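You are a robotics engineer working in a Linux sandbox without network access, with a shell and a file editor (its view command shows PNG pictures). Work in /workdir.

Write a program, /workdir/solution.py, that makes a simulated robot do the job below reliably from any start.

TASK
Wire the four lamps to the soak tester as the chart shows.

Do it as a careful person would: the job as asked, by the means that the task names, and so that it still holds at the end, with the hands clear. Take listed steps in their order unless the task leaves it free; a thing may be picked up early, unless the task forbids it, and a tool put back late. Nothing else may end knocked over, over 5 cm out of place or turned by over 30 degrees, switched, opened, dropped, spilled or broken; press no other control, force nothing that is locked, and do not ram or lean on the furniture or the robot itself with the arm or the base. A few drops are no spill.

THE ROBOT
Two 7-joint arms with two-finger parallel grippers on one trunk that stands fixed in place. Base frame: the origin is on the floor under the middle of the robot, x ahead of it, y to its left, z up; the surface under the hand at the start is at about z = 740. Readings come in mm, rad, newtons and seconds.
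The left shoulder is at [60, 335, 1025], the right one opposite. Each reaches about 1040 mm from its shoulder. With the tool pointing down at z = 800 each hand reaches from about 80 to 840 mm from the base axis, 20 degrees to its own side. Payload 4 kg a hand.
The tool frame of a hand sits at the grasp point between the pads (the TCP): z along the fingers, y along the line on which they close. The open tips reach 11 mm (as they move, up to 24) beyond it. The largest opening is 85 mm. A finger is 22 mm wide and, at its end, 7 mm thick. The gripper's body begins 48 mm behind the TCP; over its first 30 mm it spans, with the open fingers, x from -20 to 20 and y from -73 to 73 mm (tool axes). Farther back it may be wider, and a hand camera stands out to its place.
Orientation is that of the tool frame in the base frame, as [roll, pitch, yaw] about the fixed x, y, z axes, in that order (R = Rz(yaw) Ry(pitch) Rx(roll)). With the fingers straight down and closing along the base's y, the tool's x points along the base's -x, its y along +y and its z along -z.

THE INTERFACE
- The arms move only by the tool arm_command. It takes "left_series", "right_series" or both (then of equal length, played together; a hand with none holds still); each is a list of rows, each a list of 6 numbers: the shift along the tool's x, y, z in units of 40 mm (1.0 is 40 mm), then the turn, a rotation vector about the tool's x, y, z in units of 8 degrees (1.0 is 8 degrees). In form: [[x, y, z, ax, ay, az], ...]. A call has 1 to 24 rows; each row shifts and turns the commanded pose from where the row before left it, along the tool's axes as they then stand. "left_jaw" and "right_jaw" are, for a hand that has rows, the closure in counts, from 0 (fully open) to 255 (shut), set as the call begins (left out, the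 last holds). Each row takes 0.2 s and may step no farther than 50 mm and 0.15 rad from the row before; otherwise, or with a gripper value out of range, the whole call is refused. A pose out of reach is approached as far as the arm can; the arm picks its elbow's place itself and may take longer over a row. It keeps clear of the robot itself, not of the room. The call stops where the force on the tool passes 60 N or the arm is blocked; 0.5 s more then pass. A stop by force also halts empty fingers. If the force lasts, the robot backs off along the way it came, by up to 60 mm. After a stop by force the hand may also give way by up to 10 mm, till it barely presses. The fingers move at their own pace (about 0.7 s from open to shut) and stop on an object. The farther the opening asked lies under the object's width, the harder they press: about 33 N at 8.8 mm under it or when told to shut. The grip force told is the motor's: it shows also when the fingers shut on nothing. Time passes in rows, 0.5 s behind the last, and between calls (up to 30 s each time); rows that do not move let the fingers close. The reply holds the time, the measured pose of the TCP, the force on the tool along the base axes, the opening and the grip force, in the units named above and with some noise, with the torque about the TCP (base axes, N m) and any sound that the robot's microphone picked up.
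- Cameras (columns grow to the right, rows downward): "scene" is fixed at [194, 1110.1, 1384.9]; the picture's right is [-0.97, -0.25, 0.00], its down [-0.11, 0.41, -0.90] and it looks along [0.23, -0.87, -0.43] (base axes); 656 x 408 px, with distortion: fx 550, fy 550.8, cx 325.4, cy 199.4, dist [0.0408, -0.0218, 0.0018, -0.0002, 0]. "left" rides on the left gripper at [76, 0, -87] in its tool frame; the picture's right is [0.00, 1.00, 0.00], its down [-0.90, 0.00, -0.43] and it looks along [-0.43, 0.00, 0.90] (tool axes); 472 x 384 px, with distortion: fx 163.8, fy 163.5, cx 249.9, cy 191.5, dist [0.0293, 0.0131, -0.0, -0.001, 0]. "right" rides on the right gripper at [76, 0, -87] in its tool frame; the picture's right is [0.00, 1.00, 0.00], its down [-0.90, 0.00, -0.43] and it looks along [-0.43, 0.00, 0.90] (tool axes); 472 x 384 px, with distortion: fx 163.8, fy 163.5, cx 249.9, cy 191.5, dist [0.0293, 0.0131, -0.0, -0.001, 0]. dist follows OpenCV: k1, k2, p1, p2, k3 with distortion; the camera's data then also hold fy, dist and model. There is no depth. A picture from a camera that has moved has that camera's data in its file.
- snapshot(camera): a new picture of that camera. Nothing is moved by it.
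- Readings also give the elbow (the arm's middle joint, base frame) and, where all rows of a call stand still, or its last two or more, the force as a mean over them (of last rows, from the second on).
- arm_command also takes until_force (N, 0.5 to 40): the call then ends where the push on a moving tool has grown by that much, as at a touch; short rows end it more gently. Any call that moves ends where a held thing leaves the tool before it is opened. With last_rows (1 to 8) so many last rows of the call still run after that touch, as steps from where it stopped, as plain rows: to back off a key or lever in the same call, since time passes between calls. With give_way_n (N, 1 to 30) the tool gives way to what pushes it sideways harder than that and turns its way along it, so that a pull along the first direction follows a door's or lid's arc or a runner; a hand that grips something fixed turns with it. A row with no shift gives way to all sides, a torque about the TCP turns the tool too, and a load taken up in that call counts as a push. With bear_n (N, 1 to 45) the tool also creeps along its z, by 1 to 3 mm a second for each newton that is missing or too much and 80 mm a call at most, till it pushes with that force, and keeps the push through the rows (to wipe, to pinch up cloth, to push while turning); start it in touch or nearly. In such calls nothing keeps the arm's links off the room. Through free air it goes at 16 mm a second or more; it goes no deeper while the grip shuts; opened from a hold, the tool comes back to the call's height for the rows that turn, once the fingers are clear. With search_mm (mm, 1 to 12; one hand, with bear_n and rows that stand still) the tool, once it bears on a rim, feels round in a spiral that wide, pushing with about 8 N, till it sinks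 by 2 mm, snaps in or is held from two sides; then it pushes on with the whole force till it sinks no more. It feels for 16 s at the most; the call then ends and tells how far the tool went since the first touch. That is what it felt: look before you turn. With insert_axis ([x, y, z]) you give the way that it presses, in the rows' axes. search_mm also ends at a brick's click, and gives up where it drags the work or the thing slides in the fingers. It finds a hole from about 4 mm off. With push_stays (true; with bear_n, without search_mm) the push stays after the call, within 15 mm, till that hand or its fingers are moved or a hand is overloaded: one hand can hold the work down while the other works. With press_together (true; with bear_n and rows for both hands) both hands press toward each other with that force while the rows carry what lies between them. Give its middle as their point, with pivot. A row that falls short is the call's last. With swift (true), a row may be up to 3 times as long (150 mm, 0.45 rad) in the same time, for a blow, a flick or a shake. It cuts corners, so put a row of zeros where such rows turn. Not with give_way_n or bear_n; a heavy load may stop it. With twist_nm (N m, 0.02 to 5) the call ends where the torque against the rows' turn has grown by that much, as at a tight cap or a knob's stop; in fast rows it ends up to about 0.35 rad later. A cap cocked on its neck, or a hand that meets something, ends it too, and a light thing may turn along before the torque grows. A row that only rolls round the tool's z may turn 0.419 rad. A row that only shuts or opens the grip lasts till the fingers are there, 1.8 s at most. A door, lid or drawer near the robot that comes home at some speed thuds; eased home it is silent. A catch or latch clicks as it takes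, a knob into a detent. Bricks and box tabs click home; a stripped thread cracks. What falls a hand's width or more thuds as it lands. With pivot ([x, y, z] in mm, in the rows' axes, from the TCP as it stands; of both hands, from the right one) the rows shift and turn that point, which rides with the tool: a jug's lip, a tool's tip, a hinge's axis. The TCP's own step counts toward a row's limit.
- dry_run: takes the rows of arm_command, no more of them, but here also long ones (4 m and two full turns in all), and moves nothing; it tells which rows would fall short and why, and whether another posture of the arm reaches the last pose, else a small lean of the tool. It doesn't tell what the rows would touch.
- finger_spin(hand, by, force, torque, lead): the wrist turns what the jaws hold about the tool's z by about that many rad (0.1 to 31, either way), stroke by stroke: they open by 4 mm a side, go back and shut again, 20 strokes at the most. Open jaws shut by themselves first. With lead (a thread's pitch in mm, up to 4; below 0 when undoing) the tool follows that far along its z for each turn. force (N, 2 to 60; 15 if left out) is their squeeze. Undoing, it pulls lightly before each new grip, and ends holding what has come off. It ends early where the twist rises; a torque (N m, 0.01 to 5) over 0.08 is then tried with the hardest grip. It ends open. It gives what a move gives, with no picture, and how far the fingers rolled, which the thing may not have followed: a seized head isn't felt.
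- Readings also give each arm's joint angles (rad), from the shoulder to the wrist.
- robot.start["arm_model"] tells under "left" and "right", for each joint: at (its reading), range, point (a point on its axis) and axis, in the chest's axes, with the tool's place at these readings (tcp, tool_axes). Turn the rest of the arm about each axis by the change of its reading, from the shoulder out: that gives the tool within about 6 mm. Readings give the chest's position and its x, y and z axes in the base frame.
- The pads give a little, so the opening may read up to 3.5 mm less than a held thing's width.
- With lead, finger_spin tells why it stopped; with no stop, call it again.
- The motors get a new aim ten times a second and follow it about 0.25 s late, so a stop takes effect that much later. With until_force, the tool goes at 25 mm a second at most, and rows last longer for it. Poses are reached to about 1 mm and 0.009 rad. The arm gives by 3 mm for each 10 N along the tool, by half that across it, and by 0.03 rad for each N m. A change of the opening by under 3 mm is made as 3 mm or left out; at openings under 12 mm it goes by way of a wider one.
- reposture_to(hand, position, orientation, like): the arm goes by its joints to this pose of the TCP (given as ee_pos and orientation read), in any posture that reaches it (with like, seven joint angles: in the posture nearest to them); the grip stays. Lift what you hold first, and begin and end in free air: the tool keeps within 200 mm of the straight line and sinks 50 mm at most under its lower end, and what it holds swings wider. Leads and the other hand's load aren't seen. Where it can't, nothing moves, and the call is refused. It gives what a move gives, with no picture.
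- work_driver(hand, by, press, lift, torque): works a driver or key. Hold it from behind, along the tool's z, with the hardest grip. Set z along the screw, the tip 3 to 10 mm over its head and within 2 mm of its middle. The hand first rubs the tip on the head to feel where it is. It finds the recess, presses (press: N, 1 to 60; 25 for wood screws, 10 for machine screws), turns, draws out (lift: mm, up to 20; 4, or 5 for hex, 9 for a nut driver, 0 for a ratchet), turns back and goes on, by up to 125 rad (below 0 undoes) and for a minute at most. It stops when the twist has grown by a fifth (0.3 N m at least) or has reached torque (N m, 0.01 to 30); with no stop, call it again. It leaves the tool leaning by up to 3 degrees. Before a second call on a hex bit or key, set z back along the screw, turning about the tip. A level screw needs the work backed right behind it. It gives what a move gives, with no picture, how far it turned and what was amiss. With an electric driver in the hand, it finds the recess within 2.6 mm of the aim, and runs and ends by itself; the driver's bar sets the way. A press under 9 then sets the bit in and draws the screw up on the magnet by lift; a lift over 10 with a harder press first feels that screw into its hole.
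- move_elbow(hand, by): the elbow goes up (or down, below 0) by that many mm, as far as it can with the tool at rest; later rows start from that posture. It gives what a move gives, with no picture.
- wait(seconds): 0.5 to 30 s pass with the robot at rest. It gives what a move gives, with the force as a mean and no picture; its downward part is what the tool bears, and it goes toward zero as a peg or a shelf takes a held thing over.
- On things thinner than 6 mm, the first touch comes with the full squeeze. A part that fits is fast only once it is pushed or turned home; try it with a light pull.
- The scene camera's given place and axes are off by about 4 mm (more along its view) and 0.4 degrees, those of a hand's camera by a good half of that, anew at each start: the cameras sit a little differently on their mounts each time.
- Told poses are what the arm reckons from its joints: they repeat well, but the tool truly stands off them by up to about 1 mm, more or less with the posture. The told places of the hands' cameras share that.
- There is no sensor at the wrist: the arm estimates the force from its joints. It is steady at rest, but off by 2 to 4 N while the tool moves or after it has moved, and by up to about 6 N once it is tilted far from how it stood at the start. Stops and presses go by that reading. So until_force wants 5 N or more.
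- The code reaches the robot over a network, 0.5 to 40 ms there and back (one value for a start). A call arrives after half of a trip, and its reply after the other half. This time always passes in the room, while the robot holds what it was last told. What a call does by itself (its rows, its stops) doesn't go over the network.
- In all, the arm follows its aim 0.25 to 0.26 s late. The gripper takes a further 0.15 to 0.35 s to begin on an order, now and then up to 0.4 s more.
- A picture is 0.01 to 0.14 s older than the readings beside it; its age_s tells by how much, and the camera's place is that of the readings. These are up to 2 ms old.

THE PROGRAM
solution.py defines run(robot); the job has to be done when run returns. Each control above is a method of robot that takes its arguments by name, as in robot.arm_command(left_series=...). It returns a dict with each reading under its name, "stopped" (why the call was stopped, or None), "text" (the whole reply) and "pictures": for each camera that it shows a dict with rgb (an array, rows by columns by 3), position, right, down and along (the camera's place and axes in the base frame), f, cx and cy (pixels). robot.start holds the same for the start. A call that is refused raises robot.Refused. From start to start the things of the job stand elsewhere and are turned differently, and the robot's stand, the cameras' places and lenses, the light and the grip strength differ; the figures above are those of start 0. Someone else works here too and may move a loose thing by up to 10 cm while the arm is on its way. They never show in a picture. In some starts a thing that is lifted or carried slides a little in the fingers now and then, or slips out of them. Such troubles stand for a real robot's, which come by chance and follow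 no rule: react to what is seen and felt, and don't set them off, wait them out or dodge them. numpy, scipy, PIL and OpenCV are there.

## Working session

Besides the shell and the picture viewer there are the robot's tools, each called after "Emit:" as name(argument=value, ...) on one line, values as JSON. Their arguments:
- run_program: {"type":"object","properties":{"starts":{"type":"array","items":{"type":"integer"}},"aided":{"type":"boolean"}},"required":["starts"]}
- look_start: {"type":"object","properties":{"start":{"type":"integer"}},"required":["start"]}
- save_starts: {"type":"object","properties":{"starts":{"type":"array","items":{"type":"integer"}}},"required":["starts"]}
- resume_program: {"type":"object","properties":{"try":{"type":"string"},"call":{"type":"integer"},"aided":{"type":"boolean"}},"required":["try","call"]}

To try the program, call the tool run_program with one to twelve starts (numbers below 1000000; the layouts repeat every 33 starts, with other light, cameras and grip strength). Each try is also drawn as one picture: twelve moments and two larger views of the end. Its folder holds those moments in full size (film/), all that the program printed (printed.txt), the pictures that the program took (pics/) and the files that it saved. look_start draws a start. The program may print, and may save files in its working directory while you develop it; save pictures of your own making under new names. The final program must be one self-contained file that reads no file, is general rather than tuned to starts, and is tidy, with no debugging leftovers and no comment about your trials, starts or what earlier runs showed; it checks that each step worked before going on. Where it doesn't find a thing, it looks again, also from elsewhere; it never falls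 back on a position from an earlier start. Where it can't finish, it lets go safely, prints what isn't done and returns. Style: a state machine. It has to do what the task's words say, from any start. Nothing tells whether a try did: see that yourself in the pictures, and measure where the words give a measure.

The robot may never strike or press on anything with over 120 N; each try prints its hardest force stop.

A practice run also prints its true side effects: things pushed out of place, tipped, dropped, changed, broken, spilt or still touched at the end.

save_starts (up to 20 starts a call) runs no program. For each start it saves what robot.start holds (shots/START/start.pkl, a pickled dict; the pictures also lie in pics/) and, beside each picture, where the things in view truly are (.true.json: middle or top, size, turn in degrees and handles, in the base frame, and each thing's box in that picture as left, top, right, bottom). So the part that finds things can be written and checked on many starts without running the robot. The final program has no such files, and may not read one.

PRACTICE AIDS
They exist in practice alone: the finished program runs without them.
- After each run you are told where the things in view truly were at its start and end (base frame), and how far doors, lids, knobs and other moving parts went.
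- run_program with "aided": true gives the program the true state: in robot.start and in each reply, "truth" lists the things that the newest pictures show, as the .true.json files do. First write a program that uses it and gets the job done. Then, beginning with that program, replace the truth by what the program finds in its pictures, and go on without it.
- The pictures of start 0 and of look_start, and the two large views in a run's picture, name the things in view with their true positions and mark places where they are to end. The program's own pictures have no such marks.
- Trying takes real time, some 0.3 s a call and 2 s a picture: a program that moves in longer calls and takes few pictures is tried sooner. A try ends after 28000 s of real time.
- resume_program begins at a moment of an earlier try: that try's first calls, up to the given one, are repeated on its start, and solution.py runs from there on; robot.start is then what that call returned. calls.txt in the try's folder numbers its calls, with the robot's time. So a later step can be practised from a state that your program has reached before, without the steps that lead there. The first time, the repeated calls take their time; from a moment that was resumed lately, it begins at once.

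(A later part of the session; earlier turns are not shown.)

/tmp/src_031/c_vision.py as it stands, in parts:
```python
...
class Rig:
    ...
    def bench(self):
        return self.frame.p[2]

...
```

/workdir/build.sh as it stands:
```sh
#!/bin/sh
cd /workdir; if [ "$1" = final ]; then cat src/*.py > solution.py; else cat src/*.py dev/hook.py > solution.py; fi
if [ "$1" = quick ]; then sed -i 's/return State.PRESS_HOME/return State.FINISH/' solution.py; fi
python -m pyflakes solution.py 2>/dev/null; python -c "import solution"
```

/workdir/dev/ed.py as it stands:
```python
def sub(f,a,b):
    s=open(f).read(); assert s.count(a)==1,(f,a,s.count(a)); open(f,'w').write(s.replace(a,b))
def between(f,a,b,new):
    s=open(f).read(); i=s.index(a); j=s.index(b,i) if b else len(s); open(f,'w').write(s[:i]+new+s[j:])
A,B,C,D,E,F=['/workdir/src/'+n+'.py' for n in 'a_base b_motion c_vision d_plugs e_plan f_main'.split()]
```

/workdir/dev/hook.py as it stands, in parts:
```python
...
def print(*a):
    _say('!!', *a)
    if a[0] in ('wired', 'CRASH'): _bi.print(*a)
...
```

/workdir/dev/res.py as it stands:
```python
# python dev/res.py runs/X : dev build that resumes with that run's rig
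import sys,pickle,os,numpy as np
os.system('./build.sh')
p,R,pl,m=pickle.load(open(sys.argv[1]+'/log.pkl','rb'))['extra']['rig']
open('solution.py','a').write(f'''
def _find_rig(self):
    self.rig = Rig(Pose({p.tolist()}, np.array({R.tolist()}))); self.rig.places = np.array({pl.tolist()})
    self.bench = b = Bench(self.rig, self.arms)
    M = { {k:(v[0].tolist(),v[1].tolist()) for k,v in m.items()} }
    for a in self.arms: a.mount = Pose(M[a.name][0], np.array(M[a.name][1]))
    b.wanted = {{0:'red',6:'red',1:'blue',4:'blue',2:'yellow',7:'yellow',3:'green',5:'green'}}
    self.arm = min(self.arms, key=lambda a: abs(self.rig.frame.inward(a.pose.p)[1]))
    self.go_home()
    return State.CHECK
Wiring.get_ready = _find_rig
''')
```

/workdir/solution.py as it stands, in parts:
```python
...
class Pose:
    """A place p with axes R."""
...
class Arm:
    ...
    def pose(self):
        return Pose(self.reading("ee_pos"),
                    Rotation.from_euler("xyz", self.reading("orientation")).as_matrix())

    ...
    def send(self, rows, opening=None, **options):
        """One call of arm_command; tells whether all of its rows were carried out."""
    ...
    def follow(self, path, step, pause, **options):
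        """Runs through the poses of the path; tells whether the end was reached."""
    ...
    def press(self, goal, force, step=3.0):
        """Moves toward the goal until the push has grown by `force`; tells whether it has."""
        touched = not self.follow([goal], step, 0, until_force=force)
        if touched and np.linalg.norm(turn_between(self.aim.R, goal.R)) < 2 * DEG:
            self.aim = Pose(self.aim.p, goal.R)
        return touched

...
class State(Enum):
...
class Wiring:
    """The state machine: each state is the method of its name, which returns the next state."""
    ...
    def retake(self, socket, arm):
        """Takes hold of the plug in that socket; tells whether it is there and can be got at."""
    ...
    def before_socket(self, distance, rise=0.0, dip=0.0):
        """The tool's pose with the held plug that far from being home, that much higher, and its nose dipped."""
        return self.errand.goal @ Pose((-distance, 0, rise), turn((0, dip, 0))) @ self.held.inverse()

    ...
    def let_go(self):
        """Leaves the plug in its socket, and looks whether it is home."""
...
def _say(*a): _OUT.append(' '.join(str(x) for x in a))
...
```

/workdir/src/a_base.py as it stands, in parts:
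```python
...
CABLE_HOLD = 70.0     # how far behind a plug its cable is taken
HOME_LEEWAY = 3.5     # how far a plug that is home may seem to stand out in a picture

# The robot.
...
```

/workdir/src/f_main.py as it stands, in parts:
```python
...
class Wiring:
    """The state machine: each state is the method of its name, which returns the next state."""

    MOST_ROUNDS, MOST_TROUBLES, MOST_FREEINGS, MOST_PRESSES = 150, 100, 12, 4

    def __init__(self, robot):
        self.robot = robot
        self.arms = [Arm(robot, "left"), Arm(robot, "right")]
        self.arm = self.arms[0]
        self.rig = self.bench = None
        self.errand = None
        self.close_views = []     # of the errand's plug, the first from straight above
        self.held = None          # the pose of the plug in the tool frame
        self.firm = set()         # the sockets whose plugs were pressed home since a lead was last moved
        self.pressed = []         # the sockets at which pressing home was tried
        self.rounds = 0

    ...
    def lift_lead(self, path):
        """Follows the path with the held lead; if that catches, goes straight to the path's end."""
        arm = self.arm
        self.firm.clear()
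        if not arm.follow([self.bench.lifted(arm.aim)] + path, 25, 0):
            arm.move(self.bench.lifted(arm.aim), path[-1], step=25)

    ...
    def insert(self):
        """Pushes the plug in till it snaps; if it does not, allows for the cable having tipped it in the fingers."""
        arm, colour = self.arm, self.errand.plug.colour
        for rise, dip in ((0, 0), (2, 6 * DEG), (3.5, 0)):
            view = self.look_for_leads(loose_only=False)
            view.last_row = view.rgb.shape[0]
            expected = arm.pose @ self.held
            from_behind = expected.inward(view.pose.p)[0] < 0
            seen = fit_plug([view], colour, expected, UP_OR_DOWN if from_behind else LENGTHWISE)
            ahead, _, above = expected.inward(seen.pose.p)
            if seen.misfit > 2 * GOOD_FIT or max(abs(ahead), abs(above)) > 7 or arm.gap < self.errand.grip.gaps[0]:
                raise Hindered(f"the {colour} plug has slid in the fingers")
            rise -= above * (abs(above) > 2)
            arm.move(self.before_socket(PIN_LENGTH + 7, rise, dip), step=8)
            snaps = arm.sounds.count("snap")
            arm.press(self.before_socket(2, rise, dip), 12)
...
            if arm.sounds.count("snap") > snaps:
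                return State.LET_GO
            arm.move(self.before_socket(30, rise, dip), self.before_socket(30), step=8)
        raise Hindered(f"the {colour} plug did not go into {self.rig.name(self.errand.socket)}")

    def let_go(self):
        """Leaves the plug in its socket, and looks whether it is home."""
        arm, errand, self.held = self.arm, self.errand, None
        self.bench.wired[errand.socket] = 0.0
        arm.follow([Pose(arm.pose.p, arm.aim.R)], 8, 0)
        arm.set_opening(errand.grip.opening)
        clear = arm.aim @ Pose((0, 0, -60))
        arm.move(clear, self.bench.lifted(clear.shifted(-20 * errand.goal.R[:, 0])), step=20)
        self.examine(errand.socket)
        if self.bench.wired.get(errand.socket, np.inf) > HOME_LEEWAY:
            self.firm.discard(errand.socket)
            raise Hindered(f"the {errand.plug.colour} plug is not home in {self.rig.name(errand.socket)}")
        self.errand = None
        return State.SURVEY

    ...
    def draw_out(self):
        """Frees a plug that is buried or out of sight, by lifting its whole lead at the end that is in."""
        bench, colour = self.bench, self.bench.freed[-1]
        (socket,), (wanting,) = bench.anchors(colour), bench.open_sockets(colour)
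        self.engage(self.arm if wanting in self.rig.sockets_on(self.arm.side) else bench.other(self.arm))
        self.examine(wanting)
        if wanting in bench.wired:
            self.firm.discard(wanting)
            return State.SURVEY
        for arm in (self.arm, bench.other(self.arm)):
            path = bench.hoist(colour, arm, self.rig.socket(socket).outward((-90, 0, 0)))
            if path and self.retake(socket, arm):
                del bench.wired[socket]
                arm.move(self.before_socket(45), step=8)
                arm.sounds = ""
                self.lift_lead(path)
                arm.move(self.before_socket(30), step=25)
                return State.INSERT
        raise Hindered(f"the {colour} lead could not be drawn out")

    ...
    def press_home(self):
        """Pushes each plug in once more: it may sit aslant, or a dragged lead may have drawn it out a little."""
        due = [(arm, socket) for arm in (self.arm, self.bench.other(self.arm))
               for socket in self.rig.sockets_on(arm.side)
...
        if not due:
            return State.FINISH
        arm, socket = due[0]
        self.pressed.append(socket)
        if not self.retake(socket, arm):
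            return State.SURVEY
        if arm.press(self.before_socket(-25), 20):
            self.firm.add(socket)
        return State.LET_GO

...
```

```bash
cd /workdir && cat > /tmp/t9.py <<'EOF'
import glob,re,numpy as np,collections
C=collections.defaultdict(collections.Counter)
for f in sorted(glob.glob('runs/0[23]*/log.txt')):
    L=open(f).read().split('\n'); st=prev=None
    for i,l in enumerate(L):
        if re.match('[A-Z_]{4,}',l): prev,st=st,l.split()[0]
        t=re.search(r'truth \[(.*?)\] tilt (\S+)',l)
        if ' fit ' in l and t and st in('LET_GO','PRESS_HOME'):
            C[st,prev][abs(int(t[2])-90)]+=1
            if abs(int(t[2])-90)>=4: print(f[5:-8],st,prev,l[:100])
for k,v in C.items(): print(k,sorted(v.items()))
EOF
python /tmp/t9.py
```

```text
021_start23 LET_GO INSERT    fit yellow 0.018 d[-1.4 0.2 0.0][0.0 0.0 0.0] truth [-0.8 0.9 0.3] tilt 94
021_start23 LET_GO INSERT    fit blue 0.031 d[-3.2 0.6 0.0][0.0 0.0 0.0] truth [-0.8 0.9 0.3] tilt 94
021_start30 LET_GO INSERT    fit red 0.034 d[-2.8 -0.8 0.0][0.0 0.0 0.0] truth [-0.5 -0.9 -2.6] tilt 97
021_start8 LET_GO INSERT    fit blue 0.031 d[-2.1 0.9 0.0][0.0 0.0 0.0] truth [-0.9 0.0 -1.3] tilt 94
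021_start9 LET_GO INSERT    fit green 0.031 d[-1.8 0.2 0.0][0.0 0.0 0.0] truth [-0.5 -0.2 -1.5] tilt 95
026_start48 LET_GO INSERT    fit red 0.021 d[-0.9 0.3 0.0][0.0 0.0 0.0] truth [-0.0 0.1 -1.2] tilt 94
026_start57 LET_GO INSERT    fit red 0.020 d[-1.1 0.5 0.0][0.0 0.0 0.0] truth [-0.9 -0.5 -0.8] tilt 94
026_start57 PRESS_HOME SURVEY    fit red 0.020 d[-0.9 0.8 0.0][0.0 0.0 0.0] truth [-0.9 -0.5 -0.8] tilt 94
026_start64 LET_GO INSERT    fit blue 0.031 d[-2.7 0.3 0.0][0.0 0.0 0.0] truth [-1.3 0.4 -1.5] tilt 95
026_start64 LET_GO INSERT    fit blue 0.029 d[-2.5 0.4 0.0][0.0 0.0 0.0] truth [-1.3 0.4 -1.5] tilt 94
026_start64 LET_GO INSERT    fit yellow 0.026 d[-2.9 0.5 0.0][0.0 0.0 0.0] truth [-1.3 0.4 -1.5] tilt 94
026_start64 LET_GO INSERT    fit blue 0.029 d[-1.8 0.2 0.0][0.0 0.0 0.0] truth [-1.3 0.4 -1.5] tilt 94
026_start64 PRESS_HOME SURVEY    fit yellow 0.023 d[-1.8 0.2 0.0][0.0 0.0 0.0] truth [-1.3 0.4 -0.5] tilt 94
027_start39 LET_GO INSERT    fit blue 0.028 d[-2.4 0.5 0.0][0.0 0.0 0.0] truth [-0.6 0.2 -1.6] tilt 95
027_start50 LET_GO INSERT    fit yellow 0.019 d[-0.5 -0.0 0.0][0.0 0.0 0.0] truth [-0.7 0.3 -0.7] tilt 94
030_start40 LET_GO INSERT    fit green 0.026 d[-0.9 -0.6 0.0][0.0 0.0 0.0] truth [-0.6 -0.3 -0.5] tilt 94
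033_start164 PRESS_HOME SURVEY    fit blue 0.020 d[-2.5 -0.2 0.0][0.0 0.0 0.0] truth [-2.2 -0.3 -1.1] tilt 94
033_start164 LET_GO PRESS_HOME    fit blue 0.023 d[-1.8 0.1 0.0][0.0 0.0 0.0] truth [-1.2 -0.3 -0.1] tilt 94
('LET_GO', 'INSERT') [(0, 196), (1, 148), (2, 44), (3, 9), (4, 10), (5, 3), (7, 1)]
('PRESS_HOME', 'SURVEY') [(0, 155), (1, 101), (2, 24), (3, 12), (4, 3)]
('LET_GO', 'PRESS_HOME') [(0, 151), (1, 121), (2, 15), (3, 7), (4, 1)]
```

```bash
cd /workdir && python dev/res.py runs/032_start164 && cat >> solution.py <<'EOF'
def _exp(self):
    arm = self.arm
    for force in (30, 30, 36):
        self.retake(4, arm)
        arm.press(self.before_socket(-35), force)
        self.let_go()
    self.retake(4, arm)
    arm.follow([self.before_socket(-12, 1), self.before_socket(-12, -1), self.before_socket(-12), self.before_socket(0)], 4, 1)
    self.let_go()
    return State.FINISH
Wiring.check = _exp
EOF
```

```text
(no output)
```

Emit:
resume_program(try="032_start164", call=285, aided=true)

```text
start 164: the program ran to its end; ended at 500 s after 50 calls; force stops 0; side effects: none; picture: runs/034_start164/film.png
truly, at the start (base frame, mm): red lead middle [504.0, 293.0, 742.0]; red plug middle [498.0, 134.0, 746.0], turned -107.0 degrees; red plug middle [547.0, 140.0, 746.0], turned -160.0 degrees; blue lead middle [580.0, -418.0, 742.0]; blue plug middle [539.0, -265.0, 746.0], turned -100.0 degrees; blue plug middle [589.0, -260.0, 746.0], turned -136.0 degrees; yellow lead middle [448.0, 101.0, 742.0]; yellow plug middle [490.0, -52.0, 746.0], turned -130.0 degrees; yellow plug middle [535.0, -32.0, 746.0], turned 4.0 degrees; green lead middle [463.0, -316.0, 742.0]; green plug middle [490.0, -167.0, 746.0], turned 93.0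 degrees; green plug middle [540.0, -173.0, 746.0], turned 62.0 degrees
truly, at the end (base frame, mm): red lead middle [524.0, -137.0, 755.0]; red plug middle [662.0, -275.0, 782.0], turned 133.0 degrees; red plug middle [662.0, 5.0, 782.0], turned 119.0 degrees; blue lead middle [528.0, 106.0, 757.0]; blue plug middle [662.0, 260.0, 782.0], turned 70.0 degrees; blue plug middle [662.0, -45.0, 782.0], turned 23.0 degrees; yellow lead middle [527.0, -238.0, 757.0]; yellow plug middle [662.0, -400.0, 782.0], turned 18.0 degrees; yellow plug middle [662.0, -95.0, 782.0], turned -129.0 degrees; green lead middle [523.0, -9.0, 766.0]; green plug middle [662.0, 135.0, 782.0], turned -104.0 degrees; green plug middle [662.0, -145.0, 782.0], turned 77.0 degrees
wired 1 rounds 0 t 500.1
```

```bash
cd /workdir && grep -E "fit|force=3|#2[0-9]" runs/034_start164/log.txt | cut -c1-130
```

```text
   fit blue 0.023 d[-3.3 -0.0 0.0][0.0 0.0 0.0] truth [-2.2 -0.3 -1.1] tilt 95
  #7 t452 l 13 force=30 p[-24.2 330.2 62.6] F[-4 1 4] g12.7 stopped in row 7 (left hand): the force on the tool changed by as much
   fit blue 0.023 d[-1.5 -0.0 0.0][0.0 0.0 0.0] truth [-1.2 -0.3 -0.1] tilt 93
   fit blue 0.022 d[-1.7 -0.0 0.0][0.0 0.0 0.0] truth [-1.2 -0.3 -0.1] tilt 93
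  #18 t465 l 13 force=30 p[-23.9 330.2 63.6] F[-3 -1 3] g12.7 stopped in row 7 (left hand): the force on the tool changed by as mu
  #20 t467 l 1 t_jaw=186 p[-24.0 330.2 63.5] F[1 -0 0] g22.8 
  #21 t469 l 7  p[-53.0 330.0 150.7] F[0 0 -2] g22.8 
  #22 t470 l 2  p[-48.3 330.4 150.3] F[-0 0 -0] g22.8 
  #23 pic 3 left
   fit blue 0.024 d[-0.8 -0.3 0.0][0.0 0.0 0.0] truth [-0.2 -0.2 0.9] tilt 91
  #24 t471 l 2  p[-48.9 330.0 149.5] F[-0 -1 1] g22.8 
  #25 pic 4 left
   fit blue 0.023 d[-0.5 -0.2 0.0][0.0 0.0 0.0] truth [-0.2 -0.2 0.9] tilt 91
  #26 t472 l 4 t_jaw=186 p[-24.1 330.7 102.4] F[1 1 2] g22.8 
  #27 t475 l 9 force=8 p[-23.8 330.7 61.5] F[0 2 1] g22.8 
  #28 t476 l 1 t_jaw=255 p[-24.0 330.2 61.6] F[-0 0 1] g12.7 
  #29 t478 l 12 force=36 p[-21.9 330.4 61.9] F[-4 -1 1] g12.7 stopped in row 10 (left hand): the force on the tool changed by as m
   fit blue 0.022 d[-0.2 -0.1 0.0][0.0 0.0 0.0] truth [-0.2 -0.2 0.9] tilt 90
   fit blue 0.022 d[-0.3 -0.0 0.0][0.0 0.0 0.0] truth [-0.2 -0.2 0.9] tilt 90
   fit blue 0.024 d[-0.4 -0.3 0.0][0.0 0.0 0.0] truth [-0.2 -0.2 0.9] tilt 90
```

```bash
cd /workdir && python dev/res.py runs/032_start164 && cat >> solution.py <<'EOF'
def _exp(self):
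    arm = self.arm
    for s in (4, 4, 5, 0):
        self.retake(s, arm)
        arm.press(self.before_socket(-25), 10)
        arm.send([arm.STILL] * 10, bear_n=25, insert_axis=(arm.aim.R.T @ self.errand.goal.R[:, 0]).tolist())
        _say(arm.reply["text"][-600:])
        arm.aim = Pose(arm.pose.p, arm.aim.R)
        self.let_go()
    return State.FINISH
Wiring.check = _exp
Wiring.MOST_TROUBLES = 0
EOF
```

```text
(no output)
```

Emit:
resume_program(try="032_start164", call=285, aided=true)

```text
start 164: the program ran to its end; ended at 509 s after 54 calls; force stops 0; side effects: none; picture: runs/035_start164/film.png
truly, at the start (base frame, mm): red lead middle [504.0, 293.0, 742.0]; red plug middle [498.0, 134.0, 746.0], turned -107.0 degrees; red plug middle [547.0, 140.0, 746.0], turned -160.0 degrees; blue lead middle [580.0, -418.0, 742.0]; blue plug middle [539.0, -265.0, 746.0], turned -100.0 degrees; blue plug middle [589.0, -260.0, 746.0], turned -136.0 degrees; yellow lead middle [448.0, 101.0, 742.0]; yellow plug middle [490.0, -52.0, 746.0], turned -130.0 degrees; yellow plug middle [535.0, -32.0, 746.0], turned 4.0 degrees; green lead middle [463.0, -316.0, 742.0]; green plug middle [490.0, -167.0, 746.0], turned 93.0 degrees; green plug middle [540.0, -173.0, 746.0], turned 62.0 degrees
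truly, at the end (base frame, mm): red lead middle [524.0, -137.0, 755.0]; red plug middle [662.0, -275.0, 782.0], turned 134.0 degrees; red plug middle [662.0, 5.0, 782.0], turned -66.0 degrees; blue lead middle [528.0, 106.0, 756.0]; blue plug middle [662.0, 260.0, 782.0], turned 28.0 degrees; blue plug middle [662.0, -45.0, 782.0], turned 23.0 degrees; yellow lead middle [527.0, -238.0, 757.0]; yellow plug middle [662.0, -400.0, 782.0], turned 18.0 degrees; yellow plug middle [662.0, -95.0, 782.0], turned -129.0 degrees; green lead middle [523.0, -9.0, 766.0]; green plug middle [662.0, 135.0, 782.0], turned -66.0 degrees; green plug middle [662.0, -145.0, 782.0], turned 76.0 degrees
wired 3 rounds 0 t 508.6
```

```bash
cd /workdir && grep -vE "^(right_|left_|chest)" runs/035_start164/log.txt | head -60 | cut -c1-330
```

```text
  #1 t442 l 3  p[-184.9 70.9 270.4] F[3 0 2] g22.8 
  #2 t445 l 9  p[-49.2 330.3 149.7] F[0 -0 -1] g22.8 
  #3 pic 0 left
   fit blue 0.023 d[-3.3 -0.0 0.0][0.0 0.0 0.0] truth [-2.2 -0.3 -1.1] tilt 95
  #4 t446 l 4 t_jaw=186 p[-26.1 330.2 102.3] F[1 0 0] g22.8 
  #5 t449 l 9 force=8 p[-26.7 330.1 62.7] F[1 -1 2] g22.8 
  #6 t450 l 1 t_jaw=255 p[-26.8 330.2 62.7] F[1 -1 2] g13.2 
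  #7 t451 l 10 force=10 p[-25.6 330.4 63.0] F[3 -1 1] g13.2 stopped in row 4 (left hand): the force on the tool changed by as much as was asked; the commanded pose now li
  #8 t454 l 10 ear_n=25 _axis=[-0.9781476007338058, -2.0462320484810445e-19, 0.20791169081775931] p[-25.0 330.0 63.6] F[-25 2 13] g13.2 
58, 0.846, -0.332, 1.468, 0.431, 0.716, 2.693]
left joints allow a turn about the tool's z of: [0.698, -6.283]
LET_GO
  #9 t454 l 1  p[-25.0 330.0 63.6] F[-25 2 13] g13.2 
  #10 t456 l 1 t_jaw=186 p[-25.1 330.0 63.5] F[2 -1 -0] g22.8 
  #11 t458 l 7  p[-43.2 330.8 149.3] F[2 0 1] g22.8 
  #12 t459 l 2  p[-43.4 330.0 149.6] F[1 -1 0] g22.8 
  #13 pic 1 left
   fit blue 0.023 d[-1.5 -0.2 0.0][0.0 0.0 0.0] truth [-1.2 -0.3 -0.1] tilt 93
  #14 t460 l 2  p[-46.0 330.7 149.0] F[2 -1 2] g22.8 
  #15 pic 2 left
   fit blue 0.025 d[-1.7 -0.3 0.0][0.0 0.0 0.0] truth [-1.2 -0.3 -0.1] tilt 93
  #16 t462 l 4 t_jaw=186 p[-23.8 330.3 102.2] F[0 1 1] g22.8 
  #17 t464 l 9 force=8 p[-24.6 330.8 62.4] F[1 -0 1] g22.8 
  #18 t465 l 1 t_jaw=255 p[-24.7 330.4 62.6] F[1 -2 2] g12.7 
  #19 t466 l 9 force=10 p[-24.6 330.4 62.7] F[1 -2 -1] g12.7 stopped in row 3 (left hand): the force on the tool changed by as much as was asked; the commanded pose now li
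  #20 t469 l 10 ear_n=25 _axis=[-0.9781476007338058, -2.0462320484810445e-19, 0.20791169081775931] p[-23.9 330.3 63.4] F[-25 -1 10] g12.7 
.853, -0.347, 1.457, 0.433, 0.728, 2.697]
left joints allow a turn about the tool's z of: [0.698, -6.283]
LET_GO
  #21 t470 l 1  p[-23.8 330.3 63.4] F[-25 -1 10] g12.7 
  #22 t472 l 1 t_jaw=186 p[-23.9 330.4 63.4] F[-0 -1 -1] g22.8 
  #23 t474 l 7  p[-44.1 330.9 149.0] F[2 2 -0] g22.8 
  #24 t474 l 2  p[-43.5 331.1 149.8] F[2 1 0] g22.8 
  #25 pic 3 left
   fit blue 0.024 d[-0.5 0.4 0.0][0.0 0.0 0.0] truth [-0.2 -0.2 0.9] tilt 91
  #26 t476 l 5  p[-46.5 204.8 150.0] F[0 2 0] g22.8 
  #27 pic 4 left
   fit green 0.029 d[-0.2 -0.0 0.0][0.0 0.0 0.0] truth [0.2 -0.0 0.8] tilt 90
  #28 t478 l 4 t_jaw=186 p[-22.3 205.1 102.0] F[2 -1 0] g22.8 
  #29 t480 l 9 force=8 p[-23.0 205.3 62.2] F[2 -0 2] g22.8 
  #30 t481 l 1 t_jaw=255 p[-23.1 205.2 62.3] F[2 -1 2] g13.2 
  #31 t482 l 9 force=10 p[-23.0 205.1 62.5] F[1 -1 2] g13.2 stopped in row 3 (left hand): the force on the tool changed by as much as was asked; the commanded pose now li
  #32 t485 l 10 ear_n=25 _axis=[-0.9781476007338058, -2.0462320484810445e-19, 0.20791169081775931] p[-22.5 204.8 62.6] F[-26 3 12] g12.7 
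185, 0.906, -0.319, 1.33, 0.459, 0.81, 2.48]
left joints allow a turn about the tool's z of: [0.873, -6.283]
LET_GO
  #33 t486 l 1  p[-22.5 204.8 62.6] F[-26 3 12] g12.7 
  #34 t488 l 1 t_jaw=186 p[-22.5 204.9 62.7] F[1 -1 2] g22.8 
  #35 t490 l 7  p[-41.0 205.7 149.7] F[2 -1 0] g22.8 
  #36 t490 l 2  p[-43.5 205.7 150.0] F[2 -0 1] g22.8 
  #37 pic 5 left
   fit green 0.031 d[0.2 0.1 0.0][0.0 0.0 0.0] truth [0.2 -0.0 0.8] tilt 89
  #38 t492 l 5  p[-46.7 74.9 149.7] F[2 -0 -1] g22.8 
  #39 pic 6 left
   fit red 0.021 d[-0.3 0.5 0.0][0.0 0.0 0.0] truth [-0.1 0.2 0.9] tilt 90
  #40 t494 l 4 t_jaw=186 p[-21.4 75.0 102.1] F[-0 0 2] g22.8 
  #41 t496 l 9 force=8 p[-22.3 74.5 61.8] F[1 0 2] g22.8 
  #42 t497 l 1 t_jaw=255 p[-22.6 75.0 62.8] F[0 1 1] g12.7 
  #43 t499 l 9 force=10 p[-22.4 75.0 63.0] F[0 0 1] g12.7 stopped in row 3 (left hand): the force on the tool changed by as much as was asked; the commanded pose now li
  #44 t501 l 10 ear_n=25 _axis=[-0.9781476007338058, -2.0462320484810445e-19, 0.20791169081775931] p[-22.0 74.9 63.3] F[-26 7 10] g13.2 
```

```bash
cd /workdir && cat > /tmp/e.py <<'EOF'
exec(open('dev/ed.py').read())
sub(F,"        self.firm = set()         # the sockets whose plugs were pressed home since a lead was last moved\n","")
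sub(F,"# the sockets at which pressing home was tried","# the sockets at which pressing home was tried since a lead was last moved")
s=open(F).read(); open(F,'w').write(s.replace("self.firm.clear()","self.pressed.clear()"))
sub(F,"            self.firm.discard(errand.socket)\n","")
sub(F,"            self.firm.discard(wanting)\n","")
sub(F,"if socket not in self.firm and self.pressed.count(socket) < self.MOST_PRESSES]","if self.pressed.count(socket) < (self.MOST_PRESSES if self.bench.wired[socket] > FLUSH else 1)]")
sub(F,"        if arm.press(self.before_socket(-25), 20):\n            self.firm.add(socket)\n","        arm.press(self.before_socket(-30), HOME_FORCE)\n")
sub(F,"arm.press(self.before_socket(-13, rise, dip), 25)","arm.press(self.before_socket(-13, rise, dip), HOME_FORCE)")
sub(F,"Pushes each plug in once more: it may sit aslant, or a dragged lead may have drawn it out a little.","Pushes each plug in again till it is flush: it may sit aslant, or a dragged lead may have pulled at it.")
sub(A,"HOME_LEEWAY = 3.5     # how far a plug that is home may seem to stand out in a picture\n","FLUSH = 1.2           # a plug that seems to stand out farther than this is pressed again\nHOME_LEEWAY = 3.5     # one that seems to stand out farther than this is not home\nHOME_FORCE = 25.0\n")
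sub(F,"= 150, 100, 12, 4","= 150, 100, 12, 3")
EOF
python /tmp/e.py && awk 'length>120' src/*.py; grep -n "firm" src/*; python dev/res.py runs/032_start164
```

```text
(no output)
```

Emit:
resume_program(try="032_start164", call=285, aided=true)

```text
start 164: the program ran to its end; ended at 648 s after 161 calls; force stops 0; side effects: none; picture: runs/036_start164/film.png
truly, at the start (base frame, mm): red lead middle [504.0, 293.0, 742.0]; red plug middle [498.0, 134.0, 746.0], turned -107.0 degrees; red plug middle [547.0, 140.0, 746.0], turned -160.0 degrees; blue lead middle [580.0, -418.0, 742.0]; blue plug middle [539.0, -265.0, 746.0], turned -100.0 degrees; blue plug middle [589.0, -260.0, 746.0], turned -136.0 degrees; yellow lead middle [448.0, 101.0, 742.0]; yellow plug middle [490.0, -52.0, 746.0], turned -130.0 degrees; yellow plug middle [535.0, -32.0, 746.0], turned 4.0 degrees; green lead middle [463.0, -316.0, 742.0]; green plug middle [490.0, -167.0, 746.0], turned 93.0 degrees; green plug middle [540.0, -173.0, 746.0], turned 62.0 degrees
truly, at the end (base frame, mm): red lead middle [524.0, -137.0, 755.0]; red plug middle [662.0, -275.0, 782.0], turned 170.0 degrees; red plug middle [662.0, 5.0, 782.0], turned 159.0 degrees; blue lead middle [528.0, 106.0, 756.0]; blue plug middle [662.0, 260.0, 781.0], turned 16.0 degrees; blue plug middle [662.0, -45.0, 782.0], turned -78.0 degrees; yellow lead middle [527.0, -238.0, 757.0]; yellow plug middle [662.0, -400.0, 782.0], turned -153.0 degrees; yellow plug middle [662.0, -95.0, 782.0], turned -110.0 degrees; green lead middle [523.0, -9.0, 766.0]; green plug middle [662.0, 135.0, 782.0], turned -102.0 degrees; green plug middle [662.0, -145.0, 782.0], turned 90.0 degrees
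wired 8 rounds 12 t 648.1
```

```bash
cd /workdir && awk '/^PRESS_HOME/{f=1} f' runs/036_start164/log.txt | grep -E "fit|!!|heard" | cut -c1-110
```

```text
   fit yellow 0.019 d[-0.7 -0.5 0.0][0.0 0.0 0.0] truth [0.2 0.2 0.9] tilt 90
   fit yellow 0.019 d[-1.2 -0.2 0.0][0.0 0.0 0.0] truth [0.2 0.2 0.9] tilt 90
   fit green 0.027 d[-0.9 0.2 0.0][0.0 0.0 0.0] truth [0.3 0.2 0.9] tilt 90
   fit green 0.025 d[-0.7 0.1 0.0][0.0 0.0 0.0] truth [0.3 0.2 0.9] tilt 90
   fit red 0.019 d[0.0 -0.1 0.0][0.0 0.0 0.0] truth [0.6 0.1 0.7] tilt 90
   fit red 0.025 d[-0.4 0.1 0.0][0.0 0.0 0.0] truth [0.6 0.1 0.7] tilt 91
   fit yellow 0.031 d[-0.0 0.3 0.0][0.0 0.0 0.0] truth [0.7 0.6 0.8] tilt 90
   fit yellow 0.031 d[-0.3 0.5 0.0][0.0 0.0 0.0] truth [0.7 0.6 0.8] tilt 90
   fit blue 0.033 d[-1.2 0.5 0.0][0.0 0.0 0.0] truth [0.0 0.2 0.9] tilt 90
   fit blue 0.034 d[-1.4 0.5 0.0][0.0 0.0 0.0] truth [0.0 0.2 0.9] tilt 90
   fit blue 0.034 d[-1.0 0.7 0.0][0.0 0.0 0.0] truth [0.0 0.2 0.9] tilt 90
   fit blue 0.031 d[-0.9 0.4 0.0][0.0 0.0 0.0] truth [0.0 0.2 0.9] tilt 90
   fit red 0.020 d[-0.4 0.2 0.0][0.0 0.0 0.0] truth [-0.1 0.2 0.9] tilt 90
   fit red 0.021 d[-0.4 0.5 0.0][0.0 0.0 0.0] truth [-0.1 0.2 0.9] tilt 90
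   fit green 0.028 d[-0.2 -0.0 0.0][0.0 0.0 0.0] truth [0.2 -0.0 0.8] tilt 90
   fit green 0.030 d[-0.3 0.1 0.0][0.0 0.0 0.0] truth [0.2 -0.0 0.8] tilt 90
   fit blue 0.021 d[-2.9 -0.2 0.0][0.0 0.0 0.0] truth [-2.2 -0.3 -1.1] tilt 94
   fit blue 0.023 d[-2.2 0.4 0.0][0.0 0.0 0.0] truth [-1.2 -0.3 -0.1] tilt 94
   fit blue 0.023 d[-1.7 0.2 0.0][0.0 0.0 0.0] truth [-1.2 -0.3 -0.1] tilt 94
   fit blue 0.023 d[-1.4 -0.5 0.0][0.0 0.0 0.0] truth [-1.2 -0.3 -0.1] tilt 93
   fit blue 0.023 d[-1.7 -0.1 0.0][0.0 0.0 0.0] truth [-1.2 -0.3 -0.1] tilt 93
   fit blue 0.024 d[-1.3 -0.5 0.0][0.0 0.0 0.0] truth [-0.2 -0.2 -0.1] tilt 93
!! wired 8 rounds 12 t 648.1
```

```bash
cd /workdir && ./build.sh final && wc -l solution.py && awk 'length>120' solution.py; grep -n -i -E "truth|open\(|pickle|debug|trial|start [0-9]|earlier|TODO" solution.py; python - <<'EOF'
import re,ast
s=open('solution.py').read()
t=ast.parse(s)
names=set()
for n in ast.walk(t):
    if isinstance(n,(ast.FunctionDef,ast.ClassDef)): names.add(n.name)
    if isinstance(n,ast.Name) and isinstance(n.ctx,ast.Store): names.add(n.id)
    if isinstance(n,ast.Attribute) and isinstance(n.ctx,ast.Store): names.add(n.attr)
    if isinstance(n,ast.alias): names.add(n.asname or n.name)
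print([n for n in names if len(re.findall(r'\b'+n+r'\b',s))<2])
EOF
tail -c 120 solution.py | cat -A | tail -5; md5sum solution.py
```

```text
1525 solution.py
402:    def scores(trials):
403:        placed = np.einsum("tij,pj->tpi", turn(np.outer(trials[:, 2], UP)), points)
404:        placed += np.c_[trials[:, :2], np.full(len(trials), BENCH_HEIGHT)][:, None]
411:    trials = lattice(np.arange(450, 900, 15), np.arange(-240, 241, 15), np.arange(-20, 21, 5) * DEG)
413:        found = np.concatenate([scores(part) for part in np.array_split(trials, 8)])
414:        best = trials[np.argmax(found)]
415:        trials = best + lattice(*[range(-5, 6)] * 3) * (1, 1, DEG / 4) * spacing
713:        trials = [level_pose(spot, heading) for heading in np.arange(0, 180, 12) * DEG]
714:        along = max(trials, key=lambda pose: view.sample(
['insert', 'measure_rig', 'survey', 'inspect', 'tease_out', 'draw_out', '__matmul__', 'check', 'finish', 'recover', 'get_ready', 'let_go', 'find_rig', 'press_home', 'lay_down', 'carry']
        return State.DONE$
$
$
def run(robot):$
    Wiring(robot).run()$
d24a133862f433d36cd4355ccf3b6d14  solution.py
```

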